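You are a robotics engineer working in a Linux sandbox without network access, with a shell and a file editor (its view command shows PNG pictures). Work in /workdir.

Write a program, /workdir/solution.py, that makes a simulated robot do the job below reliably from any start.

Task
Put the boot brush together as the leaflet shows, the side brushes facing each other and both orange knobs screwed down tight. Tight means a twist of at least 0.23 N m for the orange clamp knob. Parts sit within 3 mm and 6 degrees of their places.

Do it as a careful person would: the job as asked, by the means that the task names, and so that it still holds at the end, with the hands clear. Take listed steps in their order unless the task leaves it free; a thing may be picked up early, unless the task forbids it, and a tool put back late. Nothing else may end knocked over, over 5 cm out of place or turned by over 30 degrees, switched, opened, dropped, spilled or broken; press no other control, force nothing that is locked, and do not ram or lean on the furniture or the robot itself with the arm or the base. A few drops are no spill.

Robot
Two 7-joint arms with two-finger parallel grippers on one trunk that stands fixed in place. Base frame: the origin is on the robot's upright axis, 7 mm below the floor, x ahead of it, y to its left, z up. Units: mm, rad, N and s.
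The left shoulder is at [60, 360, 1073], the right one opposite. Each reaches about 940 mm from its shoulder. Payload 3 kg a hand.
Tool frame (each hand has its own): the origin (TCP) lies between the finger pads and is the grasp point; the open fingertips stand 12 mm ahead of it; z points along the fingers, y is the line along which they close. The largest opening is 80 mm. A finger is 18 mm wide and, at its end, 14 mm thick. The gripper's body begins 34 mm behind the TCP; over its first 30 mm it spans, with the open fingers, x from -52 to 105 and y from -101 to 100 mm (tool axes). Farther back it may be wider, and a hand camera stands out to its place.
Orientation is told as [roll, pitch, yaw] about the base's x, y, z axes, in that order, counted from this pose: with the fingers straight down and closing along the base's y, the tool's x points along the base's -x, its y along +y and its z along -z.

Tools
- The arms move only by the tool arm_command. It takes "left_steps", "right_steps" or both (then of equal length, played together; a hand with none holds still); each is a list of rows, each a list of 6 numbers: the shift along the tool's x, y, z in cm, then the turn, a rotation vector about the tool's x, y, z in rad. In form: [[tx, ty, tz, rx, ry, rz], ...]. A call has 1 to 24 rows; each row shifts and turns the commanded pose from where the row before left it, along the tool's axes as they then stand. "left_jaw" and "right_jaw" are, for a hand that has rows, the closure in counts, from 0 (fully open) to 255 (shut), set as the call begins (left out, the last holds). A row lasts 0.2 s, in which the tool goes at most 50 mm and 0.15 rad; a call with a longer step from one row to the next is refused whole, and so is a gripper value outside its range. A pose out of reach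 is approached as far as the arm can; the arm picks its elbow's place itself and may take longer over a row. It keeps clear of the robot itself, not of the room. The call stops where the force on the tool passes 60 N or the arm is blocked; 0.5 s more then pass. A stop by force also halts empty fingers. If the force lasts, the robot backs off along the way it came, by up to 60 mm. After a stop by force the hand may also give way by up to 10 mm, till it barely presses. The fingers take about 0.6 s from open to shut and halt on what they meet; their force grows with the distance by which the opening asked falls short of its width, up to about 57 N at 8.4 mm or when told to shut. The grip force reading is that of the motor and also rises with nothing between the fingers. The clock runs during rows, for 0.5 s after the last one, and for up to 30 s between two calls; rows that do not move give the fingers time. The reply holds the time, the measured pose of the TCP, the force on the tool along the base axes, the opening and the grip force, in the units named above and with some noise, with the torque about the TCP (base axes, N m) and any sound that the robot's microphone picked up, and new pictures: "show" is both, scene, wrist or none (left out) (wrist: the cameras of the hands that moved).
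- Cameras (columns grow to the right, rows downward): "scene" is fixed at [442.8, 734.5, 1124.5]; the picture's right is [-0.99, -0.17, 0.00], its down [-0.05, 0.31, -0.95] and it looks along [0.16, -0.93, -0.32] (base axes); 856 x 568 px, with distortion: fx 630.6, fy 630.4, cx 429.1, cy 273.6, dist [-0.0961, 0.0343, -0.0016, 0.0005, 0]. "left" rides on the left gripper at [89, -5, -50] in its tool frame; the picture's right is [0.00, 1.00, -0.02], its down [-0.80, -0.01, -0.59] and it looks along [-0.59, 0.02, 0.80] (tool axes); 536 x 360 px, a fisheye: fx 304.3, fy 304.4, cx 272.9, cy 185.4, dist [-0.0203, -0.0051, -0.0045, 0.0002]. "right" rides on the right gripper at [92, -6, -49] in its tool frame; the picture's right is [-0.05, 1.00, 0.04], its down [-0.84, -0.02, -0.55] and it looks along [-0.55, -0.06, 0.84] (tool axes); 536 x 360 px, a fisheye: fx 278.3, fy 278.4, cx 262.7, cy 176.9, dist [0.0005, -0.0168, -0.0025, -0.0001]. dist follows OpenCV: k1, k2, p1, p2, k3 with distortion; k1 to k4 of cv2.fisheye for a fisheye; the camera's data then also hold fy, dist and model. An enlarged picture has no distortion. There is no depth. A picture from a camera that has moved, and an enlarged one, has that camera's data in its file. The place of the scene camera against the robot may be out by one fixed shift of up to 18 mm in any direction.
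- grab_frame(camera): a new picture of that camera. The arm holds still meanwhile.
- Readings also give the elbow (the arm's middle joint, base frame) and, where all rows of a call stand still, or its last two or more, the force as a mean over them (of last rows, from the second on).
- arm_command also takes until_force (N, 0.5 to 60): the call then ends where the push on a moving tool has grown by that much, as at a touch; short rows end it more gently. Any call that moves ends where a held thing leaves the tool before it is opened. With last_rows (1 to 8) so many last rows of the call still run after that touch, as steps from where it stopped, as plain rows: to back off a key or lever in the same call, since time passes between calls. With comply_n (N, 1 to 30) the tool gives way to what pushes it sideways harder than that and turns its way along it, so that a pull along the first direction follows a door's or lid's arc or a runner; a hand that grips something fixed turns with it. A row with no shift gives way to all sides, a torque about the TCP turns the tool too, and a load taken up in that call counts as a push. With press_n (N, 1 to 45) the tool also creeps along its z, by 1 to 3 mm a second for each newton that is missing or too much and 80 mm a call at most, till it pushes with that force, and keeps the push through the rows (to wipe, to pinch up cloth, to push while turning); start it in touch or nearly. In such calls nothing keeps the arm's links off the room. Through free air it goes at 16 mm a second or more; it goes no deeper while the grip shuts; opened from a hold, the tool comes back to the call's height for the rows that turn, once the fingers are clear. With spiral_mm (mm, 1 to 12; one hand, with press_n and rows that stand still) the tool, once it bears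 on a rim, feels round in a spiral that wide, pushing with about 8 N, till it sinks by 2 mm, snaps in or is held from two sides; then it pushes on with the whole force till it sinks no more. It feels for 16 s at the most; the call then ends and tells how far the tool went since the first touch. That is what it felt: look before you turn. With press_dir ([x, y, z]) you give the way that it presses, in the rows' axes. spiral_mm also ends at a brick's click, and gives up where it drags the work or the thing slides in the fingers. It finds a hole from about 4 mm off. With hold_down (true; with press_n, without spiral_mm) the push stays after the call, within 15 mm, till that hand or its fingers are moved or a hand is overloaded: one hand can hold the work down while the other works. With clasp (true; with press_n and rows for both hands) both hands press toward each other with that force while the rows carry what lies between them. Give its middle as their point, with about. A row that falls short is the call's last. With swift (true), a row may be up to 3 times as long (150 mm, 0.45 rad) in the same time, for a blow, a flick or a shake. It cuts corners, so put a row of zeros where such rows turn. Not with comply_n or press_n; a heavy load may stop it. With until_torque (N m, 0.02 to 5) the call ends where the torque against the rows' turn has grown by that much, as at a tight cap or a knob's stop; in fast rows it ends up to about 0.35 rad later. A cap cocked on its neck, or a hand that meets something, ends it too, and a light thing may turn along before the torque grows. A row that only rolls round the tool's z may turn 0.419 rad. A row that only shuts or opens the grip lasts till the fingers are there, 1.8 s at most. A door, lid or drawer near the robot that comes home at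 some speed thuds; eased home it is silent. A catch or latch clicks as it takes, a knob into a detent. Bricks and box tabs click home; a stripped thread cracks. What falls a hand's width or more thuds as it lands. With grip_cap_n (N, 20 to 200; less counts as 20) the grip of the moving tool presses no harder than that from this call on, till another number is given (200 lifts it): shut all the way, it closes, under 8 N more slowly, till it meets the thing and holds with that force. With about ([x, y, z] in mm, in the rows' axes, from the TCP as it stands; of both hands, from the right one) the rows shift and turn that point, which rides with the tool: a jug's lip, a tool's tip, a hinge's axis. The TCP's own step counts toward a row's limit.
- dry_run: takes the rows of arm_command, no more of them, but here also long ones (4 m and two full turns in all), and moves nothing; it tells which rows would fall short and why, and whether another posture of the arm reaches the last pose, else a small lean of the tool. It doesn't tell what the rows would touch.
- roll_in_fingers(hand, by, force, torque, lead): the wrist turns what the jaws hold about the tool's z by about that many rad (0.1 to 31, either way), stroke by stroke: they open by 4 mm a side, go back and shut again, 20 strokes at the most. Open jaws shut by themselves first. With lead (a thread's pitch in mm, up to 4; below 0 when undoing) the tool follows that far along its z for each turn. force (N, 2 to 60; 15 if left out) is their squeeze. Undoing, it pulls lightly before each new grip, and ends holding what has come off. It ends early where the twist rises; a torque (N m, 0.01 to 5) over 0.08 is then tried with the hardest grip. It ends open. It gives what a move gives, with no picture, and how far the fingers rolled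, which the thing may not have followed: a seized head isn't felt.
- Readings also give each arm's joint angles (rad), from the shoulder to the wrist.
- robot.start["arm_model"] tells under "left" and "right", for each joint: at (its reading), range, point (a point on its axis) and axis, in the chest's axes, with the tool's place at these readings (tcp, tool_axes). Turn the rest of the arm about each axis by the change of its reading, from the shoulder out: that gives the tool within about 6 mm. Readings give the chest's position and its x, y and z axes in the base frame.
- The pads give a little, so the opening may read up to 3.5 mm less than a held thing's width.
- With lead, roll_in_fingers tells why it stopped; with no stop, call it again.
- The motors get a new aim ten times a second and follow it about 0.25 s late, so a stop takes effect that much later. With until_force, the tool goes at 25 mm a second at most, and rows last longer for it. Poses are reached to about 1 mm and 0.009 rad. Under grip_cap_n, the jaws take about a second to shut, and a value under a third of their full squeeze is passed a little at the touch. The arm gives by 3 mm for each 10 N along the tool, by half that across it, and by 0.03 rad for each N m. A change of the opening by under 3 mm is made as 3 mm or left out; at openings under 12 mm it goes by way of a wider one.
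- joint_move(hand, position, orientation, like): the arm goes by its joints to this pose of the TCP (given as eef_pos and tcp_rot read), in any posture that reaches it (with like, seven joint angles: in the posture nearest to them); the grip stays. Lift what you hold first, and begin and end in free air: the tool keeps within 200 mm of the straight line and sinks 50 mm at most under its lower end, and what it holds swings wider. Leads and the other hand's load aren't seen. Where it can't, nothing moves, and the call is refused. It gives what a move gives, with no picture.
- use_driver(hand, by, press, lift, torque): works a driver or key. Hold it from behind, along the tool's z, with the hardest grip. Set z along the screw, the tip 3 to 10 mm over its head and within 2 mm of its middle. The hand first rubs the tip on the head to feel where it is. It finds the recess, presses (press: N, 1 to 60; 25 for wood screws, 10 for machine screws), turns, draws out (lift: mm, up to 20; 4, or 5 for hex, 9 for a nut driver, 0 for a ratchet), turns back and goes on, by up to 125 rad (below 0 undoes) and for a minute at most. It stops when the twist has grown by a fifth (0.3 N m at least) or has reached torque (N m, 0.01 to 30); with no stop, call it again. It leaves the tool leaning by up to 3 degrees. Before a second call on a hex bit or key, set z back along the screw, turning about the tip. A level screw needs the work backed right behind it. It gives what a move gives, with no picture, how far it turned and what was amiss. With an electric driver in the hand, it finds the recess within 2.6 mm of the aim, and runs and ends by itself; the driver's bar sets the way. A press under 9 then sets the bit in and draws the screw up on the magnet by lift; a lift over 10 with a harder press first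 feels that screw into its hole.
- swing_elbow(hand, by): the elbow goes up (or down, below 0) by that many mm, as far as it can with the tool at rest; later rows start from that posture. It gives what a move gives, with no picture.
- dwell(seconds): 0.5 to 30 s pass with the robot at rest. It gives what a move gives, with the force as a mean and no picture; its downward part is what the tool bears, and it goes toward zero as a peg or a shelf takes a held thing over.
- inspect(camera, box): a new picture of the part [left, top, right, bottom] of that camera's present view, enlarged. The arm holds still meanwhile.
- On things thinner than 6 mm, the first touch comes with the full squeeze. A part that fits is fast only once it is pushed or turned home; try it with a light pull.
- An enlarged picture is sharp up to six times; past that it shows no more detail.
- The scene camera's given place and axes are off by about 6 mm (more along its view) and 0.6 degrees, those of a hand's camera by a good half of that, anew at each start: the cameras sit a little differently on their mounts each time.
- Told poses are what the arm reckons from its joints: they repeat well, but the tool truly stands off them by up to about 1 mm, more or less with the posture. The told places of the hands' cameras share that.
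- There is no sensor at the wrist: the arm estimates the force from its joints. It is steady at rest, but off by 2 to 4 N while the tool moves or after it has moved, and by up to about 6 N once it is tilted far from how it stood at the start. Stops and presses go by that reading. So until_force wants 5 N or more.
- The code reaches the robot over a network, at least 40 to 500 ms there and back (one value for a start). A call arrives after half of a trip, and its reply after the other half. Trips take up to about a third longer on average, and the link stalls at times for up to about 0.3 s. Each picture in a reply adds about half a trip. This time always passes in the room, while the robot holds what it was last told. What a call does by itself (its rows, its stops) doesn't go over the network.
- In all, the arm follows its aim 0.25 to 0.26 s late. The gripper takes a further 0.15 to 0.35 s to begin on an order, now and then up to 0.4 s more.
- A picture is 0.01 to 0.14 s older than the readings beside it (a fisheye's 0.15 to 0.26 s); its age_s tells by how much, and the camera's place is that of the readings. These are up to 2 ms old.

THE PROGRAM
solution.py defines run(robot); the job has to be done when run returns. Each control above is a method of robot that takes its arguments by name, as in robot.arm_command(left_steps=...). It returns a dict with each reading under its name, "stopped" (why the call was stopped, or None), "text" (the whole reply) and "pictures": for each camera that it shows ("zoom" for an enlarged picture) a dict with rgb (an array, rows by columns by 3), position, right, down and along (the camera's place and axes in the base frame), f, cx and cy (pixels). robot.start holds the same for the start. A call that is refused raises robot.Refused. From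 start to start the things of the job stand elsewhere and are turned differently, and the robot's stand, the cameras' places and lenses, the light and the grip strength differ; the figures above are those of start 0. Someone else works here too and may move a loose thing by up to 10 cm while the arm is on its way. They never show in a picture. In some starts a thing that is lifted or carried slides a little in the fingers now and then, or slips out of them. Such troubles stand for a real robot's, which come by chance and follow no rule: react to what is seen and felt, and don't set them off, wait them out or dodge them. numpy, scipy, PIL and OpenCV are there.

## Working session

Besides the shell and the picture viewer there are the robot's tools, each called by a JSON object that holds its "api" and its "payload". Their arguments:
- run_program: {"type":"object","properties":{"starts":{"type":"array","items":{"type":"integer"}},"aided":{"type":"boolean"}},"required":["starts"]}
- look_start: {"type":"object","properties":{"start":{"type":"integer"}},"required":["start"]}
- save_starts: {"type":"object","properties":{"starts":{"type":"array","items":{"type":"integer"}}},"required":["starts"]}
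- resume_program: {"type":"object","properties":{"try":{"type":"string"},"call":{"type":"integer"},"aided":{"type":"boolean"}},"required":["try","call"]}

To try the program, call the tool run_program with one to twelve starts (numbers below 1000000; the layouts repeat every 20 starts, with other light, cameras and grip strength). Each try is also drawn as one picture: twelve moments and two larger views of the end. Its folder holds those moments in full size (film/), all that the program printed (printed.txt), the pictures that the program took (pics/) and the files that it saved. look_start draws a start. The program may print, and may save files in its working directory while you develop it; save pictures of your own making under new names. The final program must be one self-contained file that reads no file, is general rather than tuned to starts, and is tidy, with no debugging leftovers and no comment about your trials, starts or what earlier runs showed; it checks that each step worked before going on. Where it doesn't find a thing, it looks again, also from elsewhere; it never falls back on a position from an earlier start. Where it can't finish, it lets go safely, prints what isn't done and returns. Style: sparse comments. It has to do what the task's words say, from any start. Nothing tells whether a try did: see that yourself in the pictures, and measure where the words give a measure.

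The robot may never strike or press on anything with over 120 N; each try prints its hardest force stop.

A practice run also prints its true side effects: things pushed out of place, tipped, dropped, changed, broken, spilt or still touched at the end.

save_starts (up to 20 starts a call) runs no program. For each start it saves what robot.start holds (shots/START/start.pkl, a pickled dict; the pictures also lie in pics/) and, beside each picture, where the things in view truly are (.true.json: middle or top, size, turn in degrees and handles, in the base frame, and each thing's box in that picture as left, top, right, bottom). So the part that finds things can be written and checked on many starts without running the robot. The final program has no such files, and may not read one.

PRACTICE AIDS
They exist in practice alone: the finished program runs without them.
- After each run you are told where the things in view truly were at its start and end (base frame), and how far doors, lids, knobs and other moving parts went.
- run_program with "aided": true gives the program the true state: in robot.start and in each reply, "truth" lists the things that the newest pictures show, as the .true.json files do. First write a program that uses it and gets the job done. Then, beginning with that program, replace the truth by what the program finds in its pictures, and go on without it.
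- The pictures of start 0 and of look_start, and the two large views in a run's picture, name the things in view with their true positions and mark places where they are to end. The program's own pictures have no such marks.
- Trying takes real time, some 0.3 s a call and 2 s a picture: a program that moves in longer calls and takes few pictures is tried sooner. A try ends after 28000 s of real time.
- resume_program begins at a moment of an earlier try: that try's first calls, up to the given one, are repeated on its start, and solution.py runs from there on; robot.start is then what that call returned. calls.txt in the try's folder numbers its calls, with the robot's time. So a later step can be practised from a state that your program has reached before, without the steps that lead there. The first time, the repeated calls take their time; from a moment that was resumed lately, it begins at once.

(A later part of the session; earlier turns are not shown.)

View /workdir/tmp/a.png

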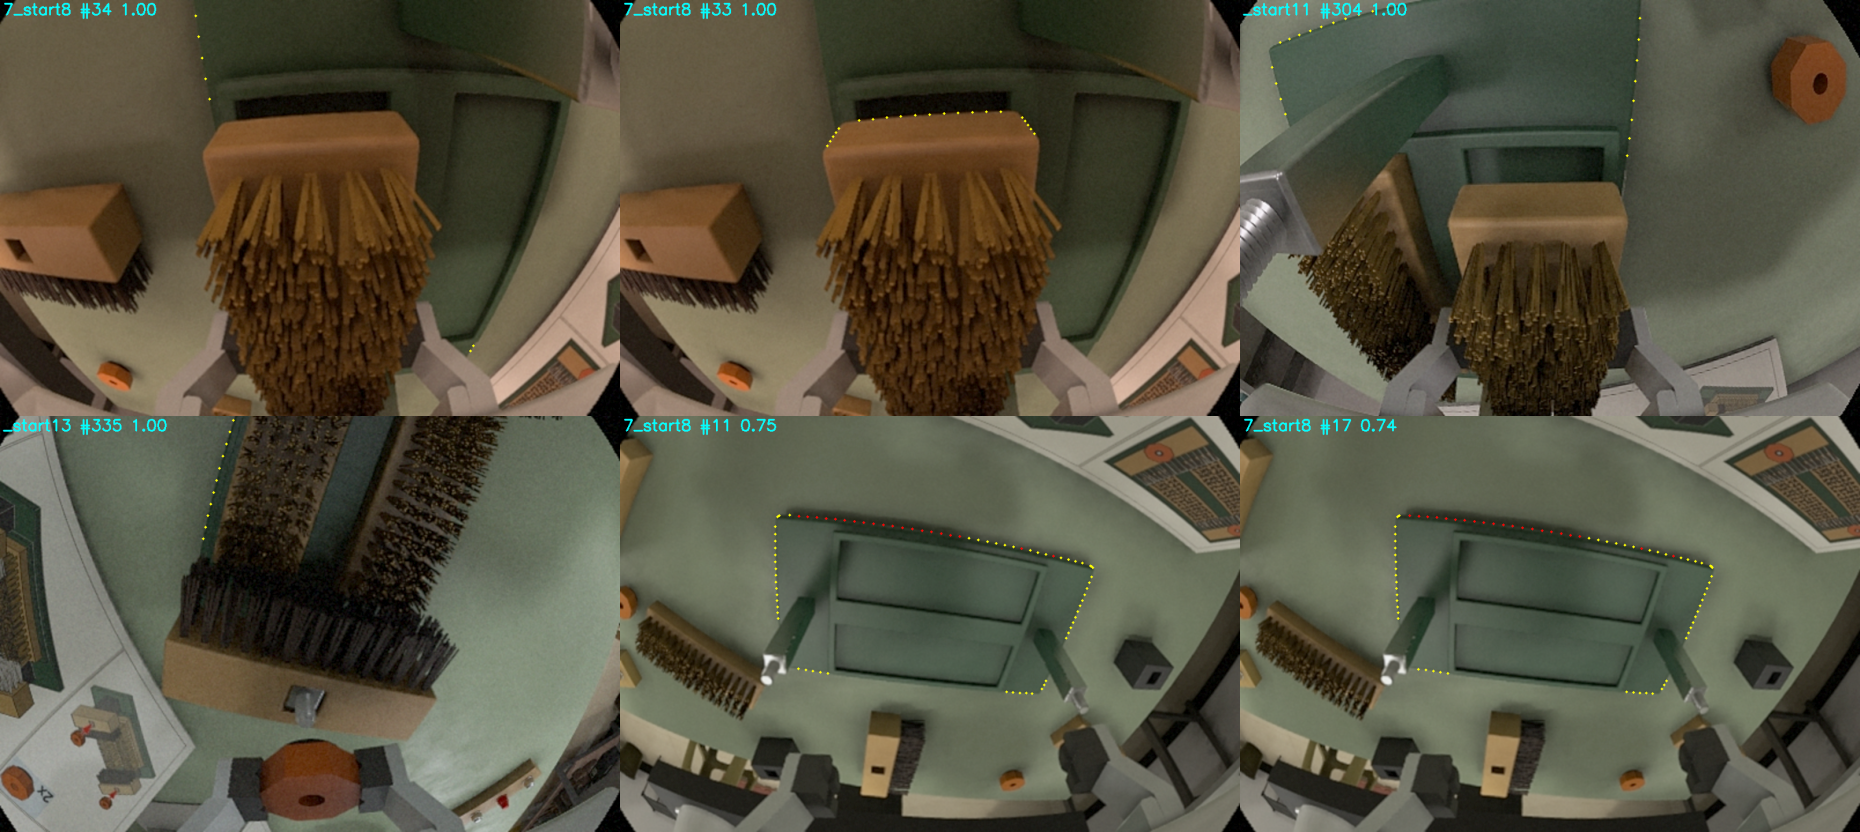

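```bash
cd /workdir && ls && wc -l src/*.py dev.py && cat build.sh && cat src/a_base.py src/b_shapes.py
```

```text
__pycache__
build.sh
dev.py
e1.py
e2.py
e3.py
e4.py
e5.py
e6.py
e7.py
e7h.py
fit1.py
fit2.py
fit3.py
geo.py
lay.py
lib0.py
mont.py
off.py
pics
runs
sf.py
shots
solution.py
src
start0
t1.py
t2.py
t3.py
t4.py
t5.py
t6.py
t7.py
tmp
truth.py
   89 src/a_base.py
  121 src/b_shapes.py
  203 src/c_vision.py
  136 src/d_colour.py
   92 src/e_arm.py
  169 src/f_bench.py
  150 src/g_plan.py
  281 src/h_job.py
   58 dev.py
 1299 total
#!/bin/bash
cd /workdir; cat src/[a-z]_*.py > solution.py
[ "$1" = dev ] && cat dev.py $2 >> solution.py
python3 -m py_compile solution.py
"""Assembles the boot brush: tread brushes, risers, side brushes, then the two clamp knobs."""
import itertools

import cv2
import numpy as np
from scipy import ndimage
from scipy.optimize import least_squares, minimize
from scipy.spatial.transform import Rotation

UP = np.array([0.0, 0.0, 1.0])
DOWN = np.diag([-1.0, 1.0, -1.0])
FINGERTIP = 12.0


class Failed(Exception):
    """A step did not work; it may be tried again."""


# ---------------------------------------------------------------- geometry

def norm(v):
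    return float(np.linalg.norm(v))


def unit(v):
    return v / (np.linalg.norm(v, axis=-1, keepdims=True) + 1e-12)


def wrap(angle, period=2 * np.pi):
    return (angle + period / 2) % period - period / 2


def rot(vector):
    return cv2.Rodrigues(np.asarray(vector, float))[0]


def rotvec(matrix):
    return Rotation.from_matrix(matrix[:3, :3]).as_rotvec()


def frame(position=(0, 0, 0), axes=np.eye(3)):
    pose = np.eye(4)
    pose[:3, :3], pose[:3, 3] = axes, position
    return pose


def flat(x, y, z, yaw=0.0):
    return frame((x, y, z), rot(UP * yaw))


def inverse(pose):
    return frame(-pose[:3, :3].T @ pose[:3, 3], pose[:3, :3].T)


def apply(pose, points):
    return np.asarray(points, float) @ pose[:3, :3].T + pose[:3, 3]


def raised(pose, height):
    return frame(UP * height) @ pose


def at_height(pose, z):
    return raised(pose, z - pose[2, 3])


def nudge(step):
    return frame(step[:3], rot(step[3:6]))


def yaw_of(pose):
    return np.arctan2(pose[1, 0], pose[0, 0])


def tilt_of(pose):
    return np.arccos(np.clip(pose[2, 2], -1, 1))


def tool_pose(position, yaw=0.0, pitch=0.0, roll=0.0):
    return frame(position, Rotation.from_euler("xyz", [roll, pitch, yaw]).as_matrix() @ DOWN)


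def lean_and_yaw(pose):
    """Splits a tool's orientation into its lean from straight down and its turn about itself."""
    axis = np.cross(-UP, pose[:3, 2])
    lean = unit(axis) * np.arctan2(norm(axis), -pose[2, 2])
    return lean, yaw_of(rot(-lean) @ pose[:3, :3] @ DOWN)


# ---------------------------------------------------------------- shapes

class Solid:
    """An upright prism with rounded edges, or a hole of that shape."""

    def __init__(self, material, size, foot=0.0, centre=(0, 0), bevel=0.0, corners=4, fuzz=0.5):
        self.material, self.bevel, self.fuzz = material, bevel, fuzz
        self.hollow = hollow = material == "hole"
        half = np.array(size[:2]) / 2
        self.low, self.high = np.r_[centre - half, foot], np.r_[centre + half, foot + size[2]]
        half = half + (bevel if hollow else -bevel)
        if corners == 4:
            ring = np.array([[1, 1], [-1, 1], [-1, -1], [1, -1]]) * half
        else:
            angles = np.arange(corners) * 2 * np.pi / corners
            ring = np.c_[np.cos(angles), np.sin(angles)] * half
        ring = np.c_[(ring[::-1] if hollow else ring) + centre, np.zeros(corners)]
        bottom, top = ring + UP * (foot + bevel), ring + UP * (self.high[2] - bevel)
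        self.corners = np.r_[bottom, top]
        normals = unit(np.cross(ring - np.roll(ring, 1, axis=0), UP))
        lines = []
        for i in range(corners):
            lines.append((top[i - 1], top[i], normals[i], UP))
            if not hollow:
                lines.append((bottom[i - 1], bottom[i], normals[i], -UP))
                lines.append((bottom[i - 1], top[i - 1], normals[i], normals[i - 1]))
        # One row a sample: point, direction and the normals of the two faces that meet there.
        self.edges = np.array([(a + (b - a) * t, unit(b - a), m, n) for a, b, m, n in lines
                               for t in np.linspace(0, 1, int(norm(b - a) ** 0.65) + 2)[1:-1]])


def grid(low, high, spacing):
    axes = [np.linspace(a, b, int(np.ceil((b - a) / spacing)) + 1) for a, b in zip(low, high)]
    return np.stack(np.meshgrid(*axes, indexing="ij"), -1).reshape(-1, len(axes))


def shell(low, high, spacing):
    points = grid(low, high, spacing)
    return points[(np.isclose(points, low) | np.isclose(points, high)).any(1)]


# Proportions of the kit in mm; its true scale is measured at the base.
PLATE, RIM, SHOULDER, STUD = 12.0, 16.0, 84.5, 99.0
POST_X, POCKET_Y = 95.0, 33.7
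SHAPES = {
    "base": [Solid("green", (240, 132, PLATE - 2), 2, bevel=1.5),
             Solid("rim", (152, 123, RIM - PLATE), PLATE),
             Solid("post", (13, 13, STUD - PLATE), PLATE, (POST_X, 0), fuzz=2.5),
             Solid("post", (13, 13, STUD - PLATE), PLATE, (-POST_X, 0), fuzz=2.5)],
    "tread brush": [Solid("wood", (140, 44, 18), bevel=1.5), Solid("straw", (132, 38, 22), 18, fuzz=2.5)],
    "riser": [Solid("black", (30, 44, 43), bevel=1)],
    "side brush": [Solid("wood", (30, 120, 32), bevel=1.5), Solid("bristle", (26, 114, 28), 2, (28, 0)),
                   Solid("hole", (14.8, 14.8, 32), bevel=1)],
    "knob": [Solid("orange", (34, 34, 12), 5, corners=8), Solid("collar", (23, 23, 5), corners=12),
             Solid("hole", (8.8, 8.8, 17), corners=12)],
}


class Part:
    def __init__(self, kind, pose, scale):
        self.kind, self.pose, self.scale = kind, pose, scale
        self.solids = [s for s in SHAPES[kind] if not s.hollow]
        self.low = np.min([s.low for s in self.solids], axis=0) * scale
        self.high = np.max([s.high for s in self.solids], axis=0) * scale

    def at(self, pose):
        return Part(self.kind, pose, self.scale)

    @property
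    def centre(self):
        return apply(self.pose, (self.low + self.high) / 2)

    def boxes(self, margin=0.0):
        return [(self.pose, s.low * self.scale - margin, s.high * self.scale + margin) for s in self.solids]

    def surface(self):
        return np.concatenate([apply(pose, shell(low, high, 8)) for pose, low, high in self.boxes()])

    def corners(self):
        return [apply(self.pose, s.corners * self.scale) for s in self.solids]

    def resting(self, x, y, z):
        """The part with its middle over x, y and its lowest point at z."""
        foot = min(c[:, 2].min() - s.bevel * self.scale for c, s in zip(self.corners(), self.solids))
        return self.at(frame(np.array([x, y, z]) - [*self.centre[:2], foot]) @ self.pose)


def hand_boxes(pose, width):
    """Fingertips, finger roots, body, camera and the housing opposite the camera."""
    w = width / 2
    limits = [((-9, w, -9), (9, w + 15, FINGERTIP)), ((-9, -w - 15, -9), (9, -w, FINGERTIP)),
              ((-10, w + 6, -19), (10, w + 21, -9)), ((-10, -w - 21, -19), (10, -w - 6, -9)),
              ((-11, w + 10, -35), (11, w + 27, -19)), ((-11, -w - 27, -35), (11, -w - 10, -19)),
              ((-24, -102, -60), (24, 102, -34)), ((-32, -103, -110), (32, 103, -60)),
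              ((72, -22, -95), (116, 18, -50)), ((-55, -25, -95), (-24, 25, -48))]
    return [(pose, np.array(low, float), np.array(high, float)) for low, high in limits]


def screened(eye, points, boxes, margin):
    """Which points lie behind one of the boxes, as seen from the eye."""
    hidden = np.zeros(len(points), bool)
    for pose, low, high in boxes:
        back = inverse(pose)
        origin = apply(back, eye)
        rays = apply(back, points) - origin + 1e-9
        a, b = (low - margin - origin) / rays, (high + margin - origin) / rays
        enter, leave = np.minimum(a, b).max(1), np.maximum(a, b).min(1)
        hidden |= (enter < leave) & (enter < 1) & (enter > 0)
    return hidden


def box_distance(points, boxes):
    nearest = np.full(len(points), np.inf)
    for pose, low, high in boxes:
        local = apply(inverse(pose), points)
        beyond = np.maximum(low - local, local - high)
        distance = np.linalg.norm(np.maximum(beyond, 0), axis=1) + np.minimum(beyond.max(1), 0)
        nearest = np.minimum(nearest, distance)
    return nearest
```

```bash
cd /workdir && cat src/c_vision.py src/d_colour.py
```

```text
# ---------------------------------------------------------------- measuring by edges

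# The mix of red, green and blue that falls from a material to its surroundings.
EDGE_CONTRAST = {"green": (-0.5, -0.3, -0.2), "black": (-0.25, -0.55, -0.2), "hole": (0.4, 0.4, 0.2),
                 "wood": (1.0, -0.6, -0.4), "orange": (0.8, -0.9, 0.0)}


class View:
    """One picture of a hand's camera."""

    def __init__(self, picture, arm):
        self.lens, self.arm, self.width = picture, arm, arm.width
        self.rgb = np.asarray(picture["rgb"], np.float32)
        self.smooth = cv2.GaussianBlur(self.rgb, (0, 0), 0.6)
        u, _, v = np.linalg.svd(np.array([picture[k] for k in ("right", "down", "along")]).T)
        self.told = frame(picture["position"], u @ v)
        self.materials = None

    @property
    def camera(self):
        return self.told @ self.arm.camera_error

    @property
    def tool(self):
        return self.told @ inverse(self.arm.mount)

    def pixels(self, points):
        """Fisheye projection of points in the camera's frame."""
        lens = self.lens
        radius = np.hypot(points[..., 0], points[..., 1]) + 1e-9
        angle = np.minimum(np.arctan2(radius, points[..., 2]), 1.4)
        gain = angle * np.polyval([*lens["dist"][::-1], 1], angle ** 2) / radius
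        return points[..., :2] * gain[..., None] * [lens["f"], lens["fy"]] + [lens["cx"], lens["cy"]]

    def project(self, points):
        return self.pixels(apply(inverse(self.camera), points))

    def shows(self, points, boxes=()):
        pixels = self.project(points)
        size = np.array(self.rgb.shape[1::-1])
        inside = ((pixels > 3) & (pixels < size - 4)).all(1)
        inside &= np.linalg.norm(pixels - size / 2, axis=1) < self.lens["f"]
        fingers = hand_boxes(self.tool, self.width)[:7]
        inside[inside] = ~screened(self.camera[:3, 3], points[inside], [*fingers, *boxes], 1.5)
        return inside


def sample(image, pixels):
    pixels = np.asarray(pixels, np.float32)
    return cv2.remap(image, pixels[..., 0], pixels[..., 1], cv2.INTER_LINEAR, borderMode=cv2.BORDER_REPLICATE)


class Outline:
    """A part's expected outline in a view, with the edge strength across it at each sample."""

    def __init__(self, part, view, reach, others):
        self.view = view
        eye = apply(inverse(part.pose), view.camera[:3, 3]) / part.scale
        found = []
        for solid in SHAPES[part.kind]:
            if solid.material not in EDGE_CONTRAST:
                continue
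            point, along, first, second = solid.edges.transpose(1, 0, 2)
            sight = unit(eye - point)
            outward = unit(np.cross(along, sight))
            outward *= np.sign((outward * (first + second)).sum(1))[:, None]
            point = point + outward * solid.bevel
            own = [(np.eye(4), s.low - s.fuzz, s.high + s.fuzz) for s in part.solids[1:]]
            keep = ((sight * first).sum(1) * (sight * second).sum(1) < 0) & ~screened(eye, point, own, 0)
            contrast = np.tile(EDGE_CONTRAST[solid.material], (len(point), 1))
            found.append(np.stack([point, along, outward, contrast], 1)[keep])
        found = np.concatenate(found)
        self.total = len(found)
        found = found[view.shows(apply(part.pose, found[:, 0] * part.scale), others)]
        self.points, along, outward, contrast = found.transpose(1, 0, 2)
        if not len(found):
            return
        self.pixels, ahead, outside = (view.project(apply(part.pose, self.points * part.scale + 0.1 * d))
                                       for d in (0, along, outward))
        tangent = unit(ahead - self.pixels)
        normal = tangent[:, ::-1] * [1, -1]
        gain = ((outside - self.pixels) * normal).sum(1) * 10
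        self.normal = normal * np.sign(gain)[:, None]
        span = np.ceil(reach * np.median(np.abs(gain))) + 3
        self.offsets = np.arange(-span, span + 0.1, 0.5)
        line = self.pixels[:, None] + self.offsets[:, None] * self.normal[:, None]
        colours = np.mean([sample(view.smooth, line + k * tangent[:, None]) for k in (-2, -1, 0, 1, 2)], axis=0)
        level = ndimage.uniform_filter1d(colours.mean(2), 17, axis=1) + 25
        slope = -2 * ndimage.gaussian_filter1d((colours * contrast[:, None]).sum(2), 1.2, axis=1, order=1)
        self.strength = slope / level
        self.slope = slope

    def displacement(self, pose, scale, camera):
        pixels = self.view.pixels(apply(inverse(camera) @ pose, self.points * scale))
        return ((pixels - self.pixels) * self.normal).sum(1)

    def votes(self, displacements, blur):
        merit = np.tanh(np.maximum(self.strength, 0) / 0.06)
        merit = ndimage.gaussian_filter1d(merit * (self.slope >= ndimage.maximum_filter1d(self.slope, 5, axis=1)),
                                          2 * blur, axis=1, mode="constant")
        index = np.clip(np.rint((displacements - self.offsets[0]) * 2), 0, len(self.offsets) - 1).astype(int)
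        return merit[np.arange(len(merit)), index].sum(-1)

    def lock(self):
        """Takes the strongest edge near each sample as its counterpart."""
        index = np.clip((self.slope * np.exp(-(self.offsets / 3) ** 2 / 2)).argmax(1), 2, len(self.offsets) - 3)
        rows = np.arange(len(index))
        index += np.argmax([self.slope[rows, index + k] for k in (-1, 0, 1)], axis=0) - 1
        a, b, c = (self.slope[rows, index + k] for k in (-1, 0, 1))
        self.seen = self.offsets[index] + np.clip(0.25 * (a - c) / np.minimum(a - 2 * b + c, -1e-9), -0.5, 0.5)
        self.weight = np.clip((self.strength[rows, index] - 0.012) / 0.025, 0, 1) * (b >= np.maximum(a, c))

    def misfit(self, pose, scale, camera):
        return (self.displacement(pose, scale, camera) - self.seen) * self.weight

    def agreement(self, pose, scale, camera):
        return (np.abs(self.displacement(pose, scale, camera) - self.seen) < 1.2) & (self.weight > 0.3)


def robust(misfit):
    return np.sign(misfit) * np.sqrt(np.log1p((misfit / 0.5) ** 2))


class Fit:
    """Aligns a part with its edges in the views.

    spread gives how far it may shift along and turn about the given axes, and grow.
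    """

    def __init__(self, part, views, spread, others=(), axes=np.eye(3)):
        self.part, self.views, self.others, self.axes = part, views, others, axes
        self.basis = np.diag([*spread, 0][:7])[np.nonzero(spread)]
        self.support, self.coverage, self.count, self.outlines = 0.0, 0.0, 0, []
        radius = norm(part.high - part.low) / 2
        reach = max(spread[:3]) + max(spread[3:]) * radius
        for share in (1.0, 0.3):
            if self.trace(reach * share):
                self.search(share)
        for _ in range(2):
            if not self.trace(0.5):
                return
            self.polish()
        agree = np.concatenate([o.agreement(self.part.pose, self.part.scale, o.view.camera) for o in self.outlines])
        self.support, self.count = agree.mean(), int(agree.sum())
        self.coverage = max(len(o.points) / o.total for o in self.outlines)

    def moved(self, x):
        pivot, step = frame(self.part.centre, self.axes), x @ self.basis
        return pivot @ nudge(step) @ inverse(pivot) @ self.part.pose, self.part.scale + step[6]

    def trace(self, reach):
        outlines = [Outline(self.part, view, reach, self.others) for view in self.views]
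        self.outlines = [o for o in outlines if len(o.points) > 5]
        return self.outlines

    def search(self, share):
        size = len(self.basis)
        rates = [np.array([o.displacement(*self.moved(x * 0.01), o.view.camera) * 100 for x in np.eye(size)])
                 for o in self.outlines]
        random, best = np.random.default_rng(0), np.zeros((1, size))
        for width, blur in ((1.0, 2.0), (0.3, 1.2), (0.1, 0.8)):
            trials = np.repeat(best, 2400 // len(best), axis=0)
            trials = np.r_[best, trials + random.uniform(-1, 1, trials.shape) * width * share]
            votes = sum(o.votes(trials @ rate, blur) for o, rate in zip(self.outlines, rates))
            best = trials[np.argsort(-votes * (1 - 0.03 * (trials ** 2).sum(1)))[:20]]
        self.part = Part(self.part.kind, *self.moved(best[0]))

    def polish(self):
        def residuals(x):
            pose, scale = self.moved(x)
            return np.concatenate([robust(o.misfit(pose, scale, o.view.camera)) for o in self.outlines] + [2 * x])

        for outline in self.outlines:
            outline.lock()
        best = least_squares(residuals, np.zeros(len(self.basis)), max_nfev=12).x
        self.part = Part(self.part.kind, *self.moved(best))


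def calibrate(base, outlines, views):
    """Solves for the base's place and scale together with the errors of the cameras' mounts."""
    arms = list(dict.fromkeys(view.arm for view in views))
    spread = np.r_[20, 20, 20, 0.1, 0.05, np.tile([3, 3, 4, 0.006, 0.006, 0.006], len(arms))]

    def adopt(x):
        x = x * spread
        for i, arm in enumerate(arms):
            arm.camera_error = nudge(x[5 + 6 * i:])
        return base.pose @ flat(*x[:4]), base.scale + x[4]

    def residuals(x, loss):
        pose, scale = adopt(x)
        return np.concatenate([loss(o.misfit(pose, scale, o.view.camera)) for o in outlines] + [x])

    x = least_squares(residuals, np.zeros(len(spread)), args=(np.positive,), max_nfev=10).x
    for _ in range(3):
        x = least_squares(residuals, x, args=(robust,), max_nfev=15).x
        solved = Part("base", *adopt(x))
        outlines = [o for o in (Outline(solved, view, 0.5, ()) for view in views) if len(o.points) > 20]
        for outline in outlines:
            outline.lock()
    return solved


# ---------------------------------------------------------------- finding by colour

# Mean and spread of log(red / green), log(green) and log(blue / green), counted from the table's.
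MATERIALS = {"table": ((0, 0, 0), (0.025, 0.3, 0.035)), "green": ((-0.16, -0.58, -0.05), (0.07, 0.22, 0.07)),
             "black": ((0.08, -0.9, 0.13), (0.045, 0.4, 0.07)), "straw": ((0.35, -1.1, -0.36), (0.1, 0.35, 0.17)),
             "wood": ((0.33, -0.1, -0.22), (0.07, 0.3, 0.1)), "bristle": ((0.24, -1.1, 0), (0.1, 0.35, 0.11)),
             "orange": ((0.66, -0.3, -0.27), (0.13, 0.25, 0.2)), "paper": ((0.12, 0.27, 0.13), (0.04, 0.2, 0.07)),
             "other": ((0, 0, 0), (1, 1, 1))}
CHANNEL = {name: i for i, name in enumerate(MATERIALS)} | {"collar": list(MATERIALS).index("black")}
CELL = 4.0
AREA = np.stack(np.mgrid[220:1040:CELL, -620:620:CELL], -1)


def cell_of(points):
    index = np.rint((points[..., :2] - AREA[0, 0]) / CELL)
    return tuple(np.clip(index, 0, np.array(AREA.shape[:2]) - 1).astype(int).T)


def lifted(places, z):
    return np.c_[places.reshape(-1, 2), np.full(places.size // 2, z)]


def classify(view, bare, boxes):
    """Gives each pixel its likely materials; the commonest colour at the bare points is the table's."""
    logs = np.log(cv2.GaussianBlur(view.rgb, (0, 0), 1.3) + 6)
    tints = logs - logs[..., 1:2] * np.float32([1, 0, 1])
    bare = bare[view.shows(bare, boxes)]
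    if len(bare) < 20:
        view.materials = np.zeros((*tints.shape[:2], len(MATERIALS)), np.float32)
        return
    seen = sample(tints, view.project(bare[::len(bare) // 500 + 1])[None])[0]
    alike = np.exp(-(((seen[:, None] - seen) / MATERIALS["table"][1]) ** 2).sum(2) / 2)
    tints -= np.average(seen, axis=0, weights=alike[alike.sum(1).argmax()])
    odds = np.dstack([np.exp(-(((tints - mean) / spread) ** 2).sum(2) / 2) / spread.prod()
                      for mean, spread in np.float32(list(MATERIALS.values()))])
    view.materials = odds / (odds.sum(2, keepdims=True) + 1e-12)


def materials_at(view, points, boxes=()):
    found = np.zeros((len(points), len(MATERIALS)), np.float32)
    shown = view.shows(points, boxes)
    columns, rows = np.rint(view.project(points[shown])).astype(int).T
    found[shown] = view.materials[rows, columns]
    return found


class Plan:
    """Top-down maps of the materials that the views show at each height."""

    def __init__(self, views, boxes=()):
        self.views, self.boxes, self.levels = views, boxes, {}

    def level(self, z):
        z = round(z / 3) * 3
        if z not in self.levels:
            total = sum(materials_at(view, lifted(AREA, z), self.boxes) for view in self.views)
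            self.levels[z] = (total / np.maximum(total.sum(1, keepdims=True), 1)).reshape(*AREA.shape[:2], -1)
        return self.levels[z]

    def likeness(self, part):
        """For each cell, how well the colours match the part if its middle stood there."""
        half = int(norm(part.high - part.low) / 2 / CELL) + 4
        layers = sorted(((c[:, 2].max(), CHANNEL[s.material], c) for s, c in zip(part.solids, part.corners())
                         if s.material in CHANNEL), key=lambda layer: layer[0])
        labels = np.zeros((2 * half + 1,) * 2, np.uint8)
        for label, (_, _, corners) in enumerate(layers, 1):
            outline = np.int32(((corners - part.centre)[:, 1::-1] / CELL + half) * 16)
            cv2.fillConvexPoly(labels, cv2.convexHull(outline), label, shift=4)
        gap = ndimage.distance_transform_edt(labels == 0)
        around = (gap > 1) & (gap < 3.5)
        score = 0
        for label, (top, channel, _) in enumerate(layers, 1):
            inside = labels == label
            kernel = (inside - 0.7 * around * inside.sum() / around.sum()) / (labels > 0).sum()
            score = score + cv2.filter2D(self.level(top)[..., channel], -1, kernel)
        return score

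    def candidates(self, part, support, allowed, least=0.3):
        """Likely places of the part, resting as it does now at the given height, with their scores."""
        turned = [part.at(flat(0, 0, 0, yaw) @ part.pose).resting(0, 0, support)
                  for yaw in np.linspace(0, 2 * np.pi, 48, endpoint=False)]
        scores = np.array([self.likeness(p) for p in turned]) * allowed
        best = scores.max(0)
        peaks = np.argwhere((best > least) & (best == ndimage.maximum_filter(best, 11)))
        found = [(best[i, j], turned[scores[:, i, j].argmax()].resting(*AREA[i, j], support)) for i, j in peaks]
        return sorted(found, key=lambda item: -item[0])[:6]


class Room:
    """The table's outline, and the space taken by leaflets and other things that are not parts."""

    def __init__(self, views, table, parts):
        ground = Plan(views).level(table)
        bare = ndimage.binary_opening(ground[..., CHANNEL["table"]] > 0.7, iterations=3)
        labels, _ = ndimage.label(ndimage.binary_dilation(bare, iterations=6))
        bare &= labels == np.bincount(labels[bare]).argmax()
        self.bare = lifted(AREA[bare], table)
        self.top = self.hull(bare)
        beyond = self.hull(np.maximum.accumulate(bare, axis=0))
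        paper = (ground[..., CHANNEL["paper"]] > 0.5) & (ground[..., CHANNEL["table"]] < 0.1)
        paper &= ndimage.binary_erosion(beyond, iterations=3) & (AREA[..., 0] > AREA[bare][:, 0].mean())
        behind = np.maximum.accumulate(ndimage.binary_opening(paper, np.ones((3, 5))), axis=0)
        self.top &= ~behind
        behind = ndimage.maximum_filter1d(behind, 7, axis=1)
        slope = np.c_[AREA[behind], table + 1.5 * CELL * np.cumsum(behind, axis=0)[behind]]
        self.obstacles = np.r_[slope[slope[:, 2] < table + 290][::2],
                               self.carve(views, table, parts, beyond, behind)]

    @staticmethod
    def hull(mask):
        corners = cv2.convexHull(np.int32(np.argwhere(mask)[:, ::-1]))
        return cv2.fillConvexPoly(np.zeros(mask.shape, np.uint8), corners, 1) > 0

    @staticmethod
    def carve(views, table, parts, tabletop, leaflets):
        """Points above the table through which no view sees the table or a part."""
        heights = table + np.arange(6, 220, 2 * CELL)
        taken = np.repeat((tabletop & ~leaflets)[::2, ::2, None], len(heights), axis=2)
        cells = np.argwhere(taken)
        points = np.c_[AREA[::2, ::2][cells[:, 0], cells[:, 1]], heights[cells[:, 2]]]
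        sightings = np.zeros(len(points))
        boxes = [box for part in parts for box in part.boxes(5)]
        for view in views:
            eye, found = view.camera[:3, 3], materials_at(view, points)
            ends = eye + (points - eye) * (eye[2] - table) / (eye[2] - points[:, 2:])
            shown, on_table = found.sum(1) > 0.5, ~leaflets[cell_of(ends)]
            clear = found[:, [CHANNEL["table"], CHANNEL["green"]]].sum(1) > 0.5
            clear |= (found[:, CHANNEL["paper"]] > 0.5) & ~on_table | shown & ~tabletop[cell_of(ends)]
            clear[shown & ~clear] = screened(eye, ends[shown & ~clear], boxes, 0)
            cells, points, sightings = cells[~clear], points[~clear], (sightings + shown * on_table)[~clear]
        taken[:] = False
        taken[tuple(cells[sightings > (points[:, 2] > table + 40)].T)] = True
        taken = ndimage.binary_opening(taken, np.ones((2, 2, 2)))
        return points[(taken & ~ndimage.binary_erosion(taken))[tuple(cells.T)]]
```

```bash
cd /workdir && cat src/e_arm.py src/f_bench.py
```

```text
# ---------------------------------------------------------------- arms

STILL = [0.0] * 6
ARM_GIVE = 0.3


def rows_through(poses):
    steps = [inverse(a) @ b for a, b in zip(poses, poses[1:])]
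    return [np.r_[step[:3, 3] / 10, rotvec(step)].tolist() for step in steps]


class Arm:
    def __init__(self, robot, side):
        self.robot, self.side = robot, side
        self.sign = 1 if side == "left" else -1
        self.shoulder = np.array([60.0, 360.0 * self.sign, 1073.0])
        self.camera_error = np.eye(4)
        self.held = None
        self.read(robot.start)
        self.aim, self.trust = self.pose, 1
        self.mount = inverse(self.pose) @ self.look().told

    def read(self, reply):
        self.pose = tool_pose(reply[f"{self.side}_eef_pos"], *reply[f"{self.side}_tcp_rot"][::-1])
        self.width = reply[f"{self.side}_grip_width"]
        self.force = np.array(reply[f"{self.side}_ft_force"])
        self.twist = -np.array(reply[f"{self.side}_ft_torque"]) @ self.pose[:3, 2]

    def look(self):
        return View(self.robot.grab_frame(camera=self.side)["pictures"][self.side], self)

    def heading(self, point):
        return np.arctan2(point[1] - self.shoulder[1], point[0] - self.shoulder[0])

    def easy_yaw(self, point):
        return self.heading(point) - self.sign * np.pi / 4

    def wrist_turn(self, pose):
        """How far the last joint stands from the middle of its range."""
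        return wrap(lean_and_yaw(pose)[1] - self.easy_yaw(pose[:3, 3]))

    def spare_reach(self, pose):
        x, y, z = apply(inverse(pose), self.shoulder)
        return 710 - np.hypot(np.hypot(x, y) - 88, z + 207)

    def reaches(self, pose):
        return (0 < self.spare_reach(pose) < 500 and self.sign * pose[1, 3] > -170
                and abs(self.wrist_turn(pose)) < 2.55)

    def path(self, start, goal, step):
        """Poses along a straight line, turning the way that the wrist allows."""
        a, b = (np.r_[p[:3, 3], lean_and_yaw(p)[0], self.easy_yaw(p[:3, 3]) + self.wrist_turn(p)]
                for p in (start, goal))
        count = int(max(norm((b - a)[:3]) / step, norm((b - a)[3:]) / 0.12)) + 2
        return [frame(c[:3], rot(c[3:6]) @ rot(UP * c[6]) @ DOWN) for c in np.linspace(a, b, count)]

    def command(self, rows, **options):
        reply = self.robot.arm_command(**{f"{self.side}_steps": rows}, **options)
        self.read(reply)
        for row in rows:
            self.aim = self.aim @ nudge(np.multiply(row, [10, 10, 10, 1, 1, 1]))
        if reply["stopped"]:
            self.aim, self.trust = self.pose, 1
        elif "press_n" in options:
            self.aim = at_height(self.aim, self.pose[2, 3] - ARM_GIVE * self.force[2])
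        return reply["stopped"]

    def move(self, goal, step=40.0, guard=None):
        """Goes straight to the goal; tells why it stopped short, if it did."""
        rows = rows_through(self.path(self.aim, goal, step)) + [STILL]
        for first in range(0, len(rows), 24):
            stopped = self.command(rows[first:first + 24], **({"until_force": guard} if guard else {}))
            if stopped:
                return stopped
        # The commanded pose is never reported, so it is averaged from the measured ones.
        self.trust = min(self.trust + 1, 4)
        error = inverse(self.aim) @ self.pose
        self.aim = self.aim @ nudge(np.r_[error[:3, 3], rotvec(error)] / self.trust)
        return None

    def go(self, goal, step=40.0, guard=None):
        stopped = self.move(goal, step, guard)
        if stopped:
            raise Failed(stopped)

    def jaw(self, width):
        self.command([STILL], **{f"{self.side}_jaw": int(np.clip(255 * (1 - width / 80), 0, 255))})

    def feel(self, seconds=1.0):
        self.read(self.robot.dwell(seconds=seconds))


# ---------------------------------------------------------------- the workplace

SURVEY = [(710, 130, 0.3), (590, 230, 0.45), (490, 420, 0.4)]
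SURVEY_HEIGHT = 1070.0
LEVEL_SPREAD = {"tread brush": (7, 7, 0, 0, 0, 0.1), "riser": (7, 7, 0, 0, 0, 0.4),
                "side brush": (7, 7, 0, 0, 0, 0.1), "knob": (7, 7, 0, 0, 0, 0.4)}


class Seat:
    def __init__(self, kind, place, yaws):
        self.kind, self.place, self.yaws, self.filled = kind, np.array(place, float), yaws, False

    def parts(self, base):
        """The part in this seat, in each way round that fits."""
        return [Part(self.kind, base.pose @ flat(*self.place * base.scale, yaw), base.scale) for yaw in self.yaws]

    def nearest(self, base, pose):
        return max(self.parts(base), key=lambda part: part.pose[:3, 0] @ pose[:3, 0])


def clearance(boxes, points):
    points = points[np.linalg.norm(points - boxes[0][0][:3, 3], axis=1) < 190]
    return box_distance(points, boxes).min(initial=40.0)


class Bench:
    """What is known of the table and the things on it, and how the arms get about above them."""

    def __init__(self, robot):
        self.arms = [Arm(robot, "right"), Arm(robot, "left")]
        self.base, self.room, self.loose, self.calibrated = None, None, [], False
        self.table = 740.0
        self.seats = [Seat("tread brush", (0, side * POCKET_Y, PLATE), (0, np.pi)) for side in (1, -1)]
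        for x, inward in ((POST_X, np.pi), (-POST_X, 0)):
            self.seats += [Seat("riser", (x, 0, PLATE), (0, np.pi)), Seat("side brush", (x, 0, PLATE + 43), (inward,)),
                           Seat("knob", (x, 0, PLATE + 75), np.arange(8) * np.pi / 4)]

    def open_seats(self, kind):
        return [seat for seat in self.seats if seat.kind == kind and not seat.filled]

    def parts(self, without=None):
        fitted = [seat.parts(self.base)[0] for seat in self.seats if seat.filled]
        return [part for part in (self.base, *fitted, *self.loose) if part and part is not without]

    def boxes(self, without=None):
        return [box for part in self.parts(without) for box in part.boxes()]

    def points(self, without=None):
        fixed = self.room.obstacles if self.room else np.zeros((0, 3))
        return np.concatenate([fixed] + [part.surface() for part in self.parts(without)])

    def travel(self, arm, goal):
        """Rises clear of everything, crosses over, and feels its way down to the goal."""
        def boxes(pose):
            return hand_boxes(pose, arm.width) + (arm.held.at(pose @ arm.held.pose).boxes() if arm.held else [])

        points = self.points()
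        for height in self.table + np.arange(160, 330, 40):
            up, over = (at_height(pose, max(pose[2, 3], height)) for pose in (arm.aim, goal))
            if all(clearance(boxes(pose), points) > 12 for pose in arm.path(up, over, 30)):
                break
        if up[2, 3] > arm.aim[2, 3] + 1:
            arm.go(up, 20)
        arm.go(over, 30 if arm.held else 45)
        if over[2, 3] > goal[2, 3]:
            arm.go(goal, guard=12)

    def look(self, arm):
        view = arm.look()
        bare = self.room.bare[::7] if self.room else grid((400, -300, self.table), (760, 300, self.table), 15)
        classify(view, bare, self.boxes() + (arm.held.at(view.tool @ arm.held.pose).boxes() if arm.held else []))
        return view

    def look_at(self, arm, point, turn, height=165.0):
        """A view of the point with the wrist turned so far from the middle of its range."""
        yaw = arm.easy_yaw(point) + turn
        pose = tool_pose((*point[:2], self.table + height), yaw) @ frame((40, 0, 0))
        inward = unit((arm.shoulder - pose[:3, 3]) * [1, 1, 0])
        self.travel(arm, frame(inward * max(0, 20 - arm.spare_reach(pose))) @ pose)
        return self.look(arm)

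    def survey_pose(self, arm, x, y, pitch):
        return tool_pose((x, y * arm.sign, SURVEY_HEIGHT), pitch=pitch)

    def park(self, arm):
        rest = self.survey_pose(arm, *SURVEY[-1])
        if norm((arm.pose - rest)[:3, 3]) > 60:
            self.travel(arm, rest)

    def make_way(self, arm):
        self.park(self.arms[self.arms.index(arm) - 1])

    def survey(self, shift=(0, 0)):
        """Looks over the whole table and finds everything anew."""
        views = []
        for arm in self.arms:
            self.make_way(arm)
            for x, y, pitch in SURVEY:
                self.travel(arm, self.survey_pose(arm, x + shift[0], y + shift[1], pitch))
                if arm.width < 75:
                    arm.jaw(80)
                views.append(self.look(arm))
            self.park(arm)
        self.loose = []
        self.find_base(views)
        self.room = Room(views, self.table, self.parts())
        plan = Plan(views)
        for kind in LEVEL_SPREAD:
            self.find_upright(kind, plan)
        self.room = Room(views, self.table, self.parts())

    def find_base(self, views):
        def rough(some):
            for _, guess in Plan(some).candidates(Part("base", np.eye(4), 0.96), self.table, True)[:2]:
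                fit = Fit(guess, some, (10, 10, 16, 0, 0, 0.09, 0.05))
                if fit.support > 0.6:
                    return fit
            raise Failed("the base is not in sight")

        if self.calibrated:
            if not self.track_base(views, 12):
                self.refind_base(views)
            return
        for arm in self.arms:
            arm.camera_error = np.eye(4)
        fits = [rough([view for view in views if view.arm is arm]) for arm in self.arms]
        if fits[0].part.pose[:3, 0] @ fits[1].part.pose[:3, 0] < 0:
            fits[1] = Fit(fits[1].part.at(fits[1].part.pose @ flat(0, 0, 0, np.pi)), fits[1].views, (1, 1, 1, 0, 0, 0.01))
        self.base = calibrate(fits[0].part, fits[0].outlines + fits[1].outlines, views)
        self.table = self.base.pose[2, 3]
        close = []
        for arm in self.arms[::-1]:
            self.make_way(arm)
            close += [self.look_at(arm, self.base.centre, turn * arm.sign) for turn in (-2.1, 0, 2.1)]
        fits = [Fit(self.base, [view], (8, 8, 6, 0.01, 0.01, 0.02)) for view in views + close]
        self.base = calibrate(self.base, [o for fit in fits if fit.support > 0.6 for o in fit.outlines], views + close)
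        self.table = self.base.pose[2, 3]
        if sum(Fit(self.base, [view], (0.5, 0.5, 0, 0, 0, 0)).support < 0.5 for view in close) > 1:
            raise Failed("the views of the base disagree")
        self.calibrated = True

    def track_base(self, views, reach=5.0, boxes=()):
        """Updates the base's place if the views show it about where it was."""
        others = [*self.boxes(self.base), *boxes]
        fit = Fit(self.base, views, (reach, reach, 0, 0, 0, reach / 120), others)
        if fit.support < 0.6 or fit.count < 25:
            return False
        self.base = fit.part
        return True

    def refind_base(self, views):
        before = self.base
        for _, guess in Plan(views).candidates(before, self.table, True, 0.1):
            turn = wrap(yaw_of(guess.pose) - yaw_of(before.pose), np.pi)
            self.base = before.at(flat(*guess.pose[:2, 3], self.table, yaw_of(before.pose) + turn))
            if self.track_base(views, 20) and self.track_base(views):
                return
        self.base = before
        raise Failed("the base is not in sight")

    def find_upright(self, kind, plan):
        allowed = ndimage.binary_dilation(self.room.top, iterations=3)
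        guesses = plan.candidates(Part(kind, np.eye(4), self.base.scale), self.table, allowed)
        fits = [(score, Fit(guess, plan.views, LEVEL_SPREAD[kind], self.boxes())) for score, guess in guesses]
        fits.sort(key=lambda item: -item[0] - item[1].support)
        found = [fit.part for score, fit in fits if fit.support > 0.65 and score + fit.support > 1.25]
        self.loose += found[:len(self.open_seats(kind))]
```

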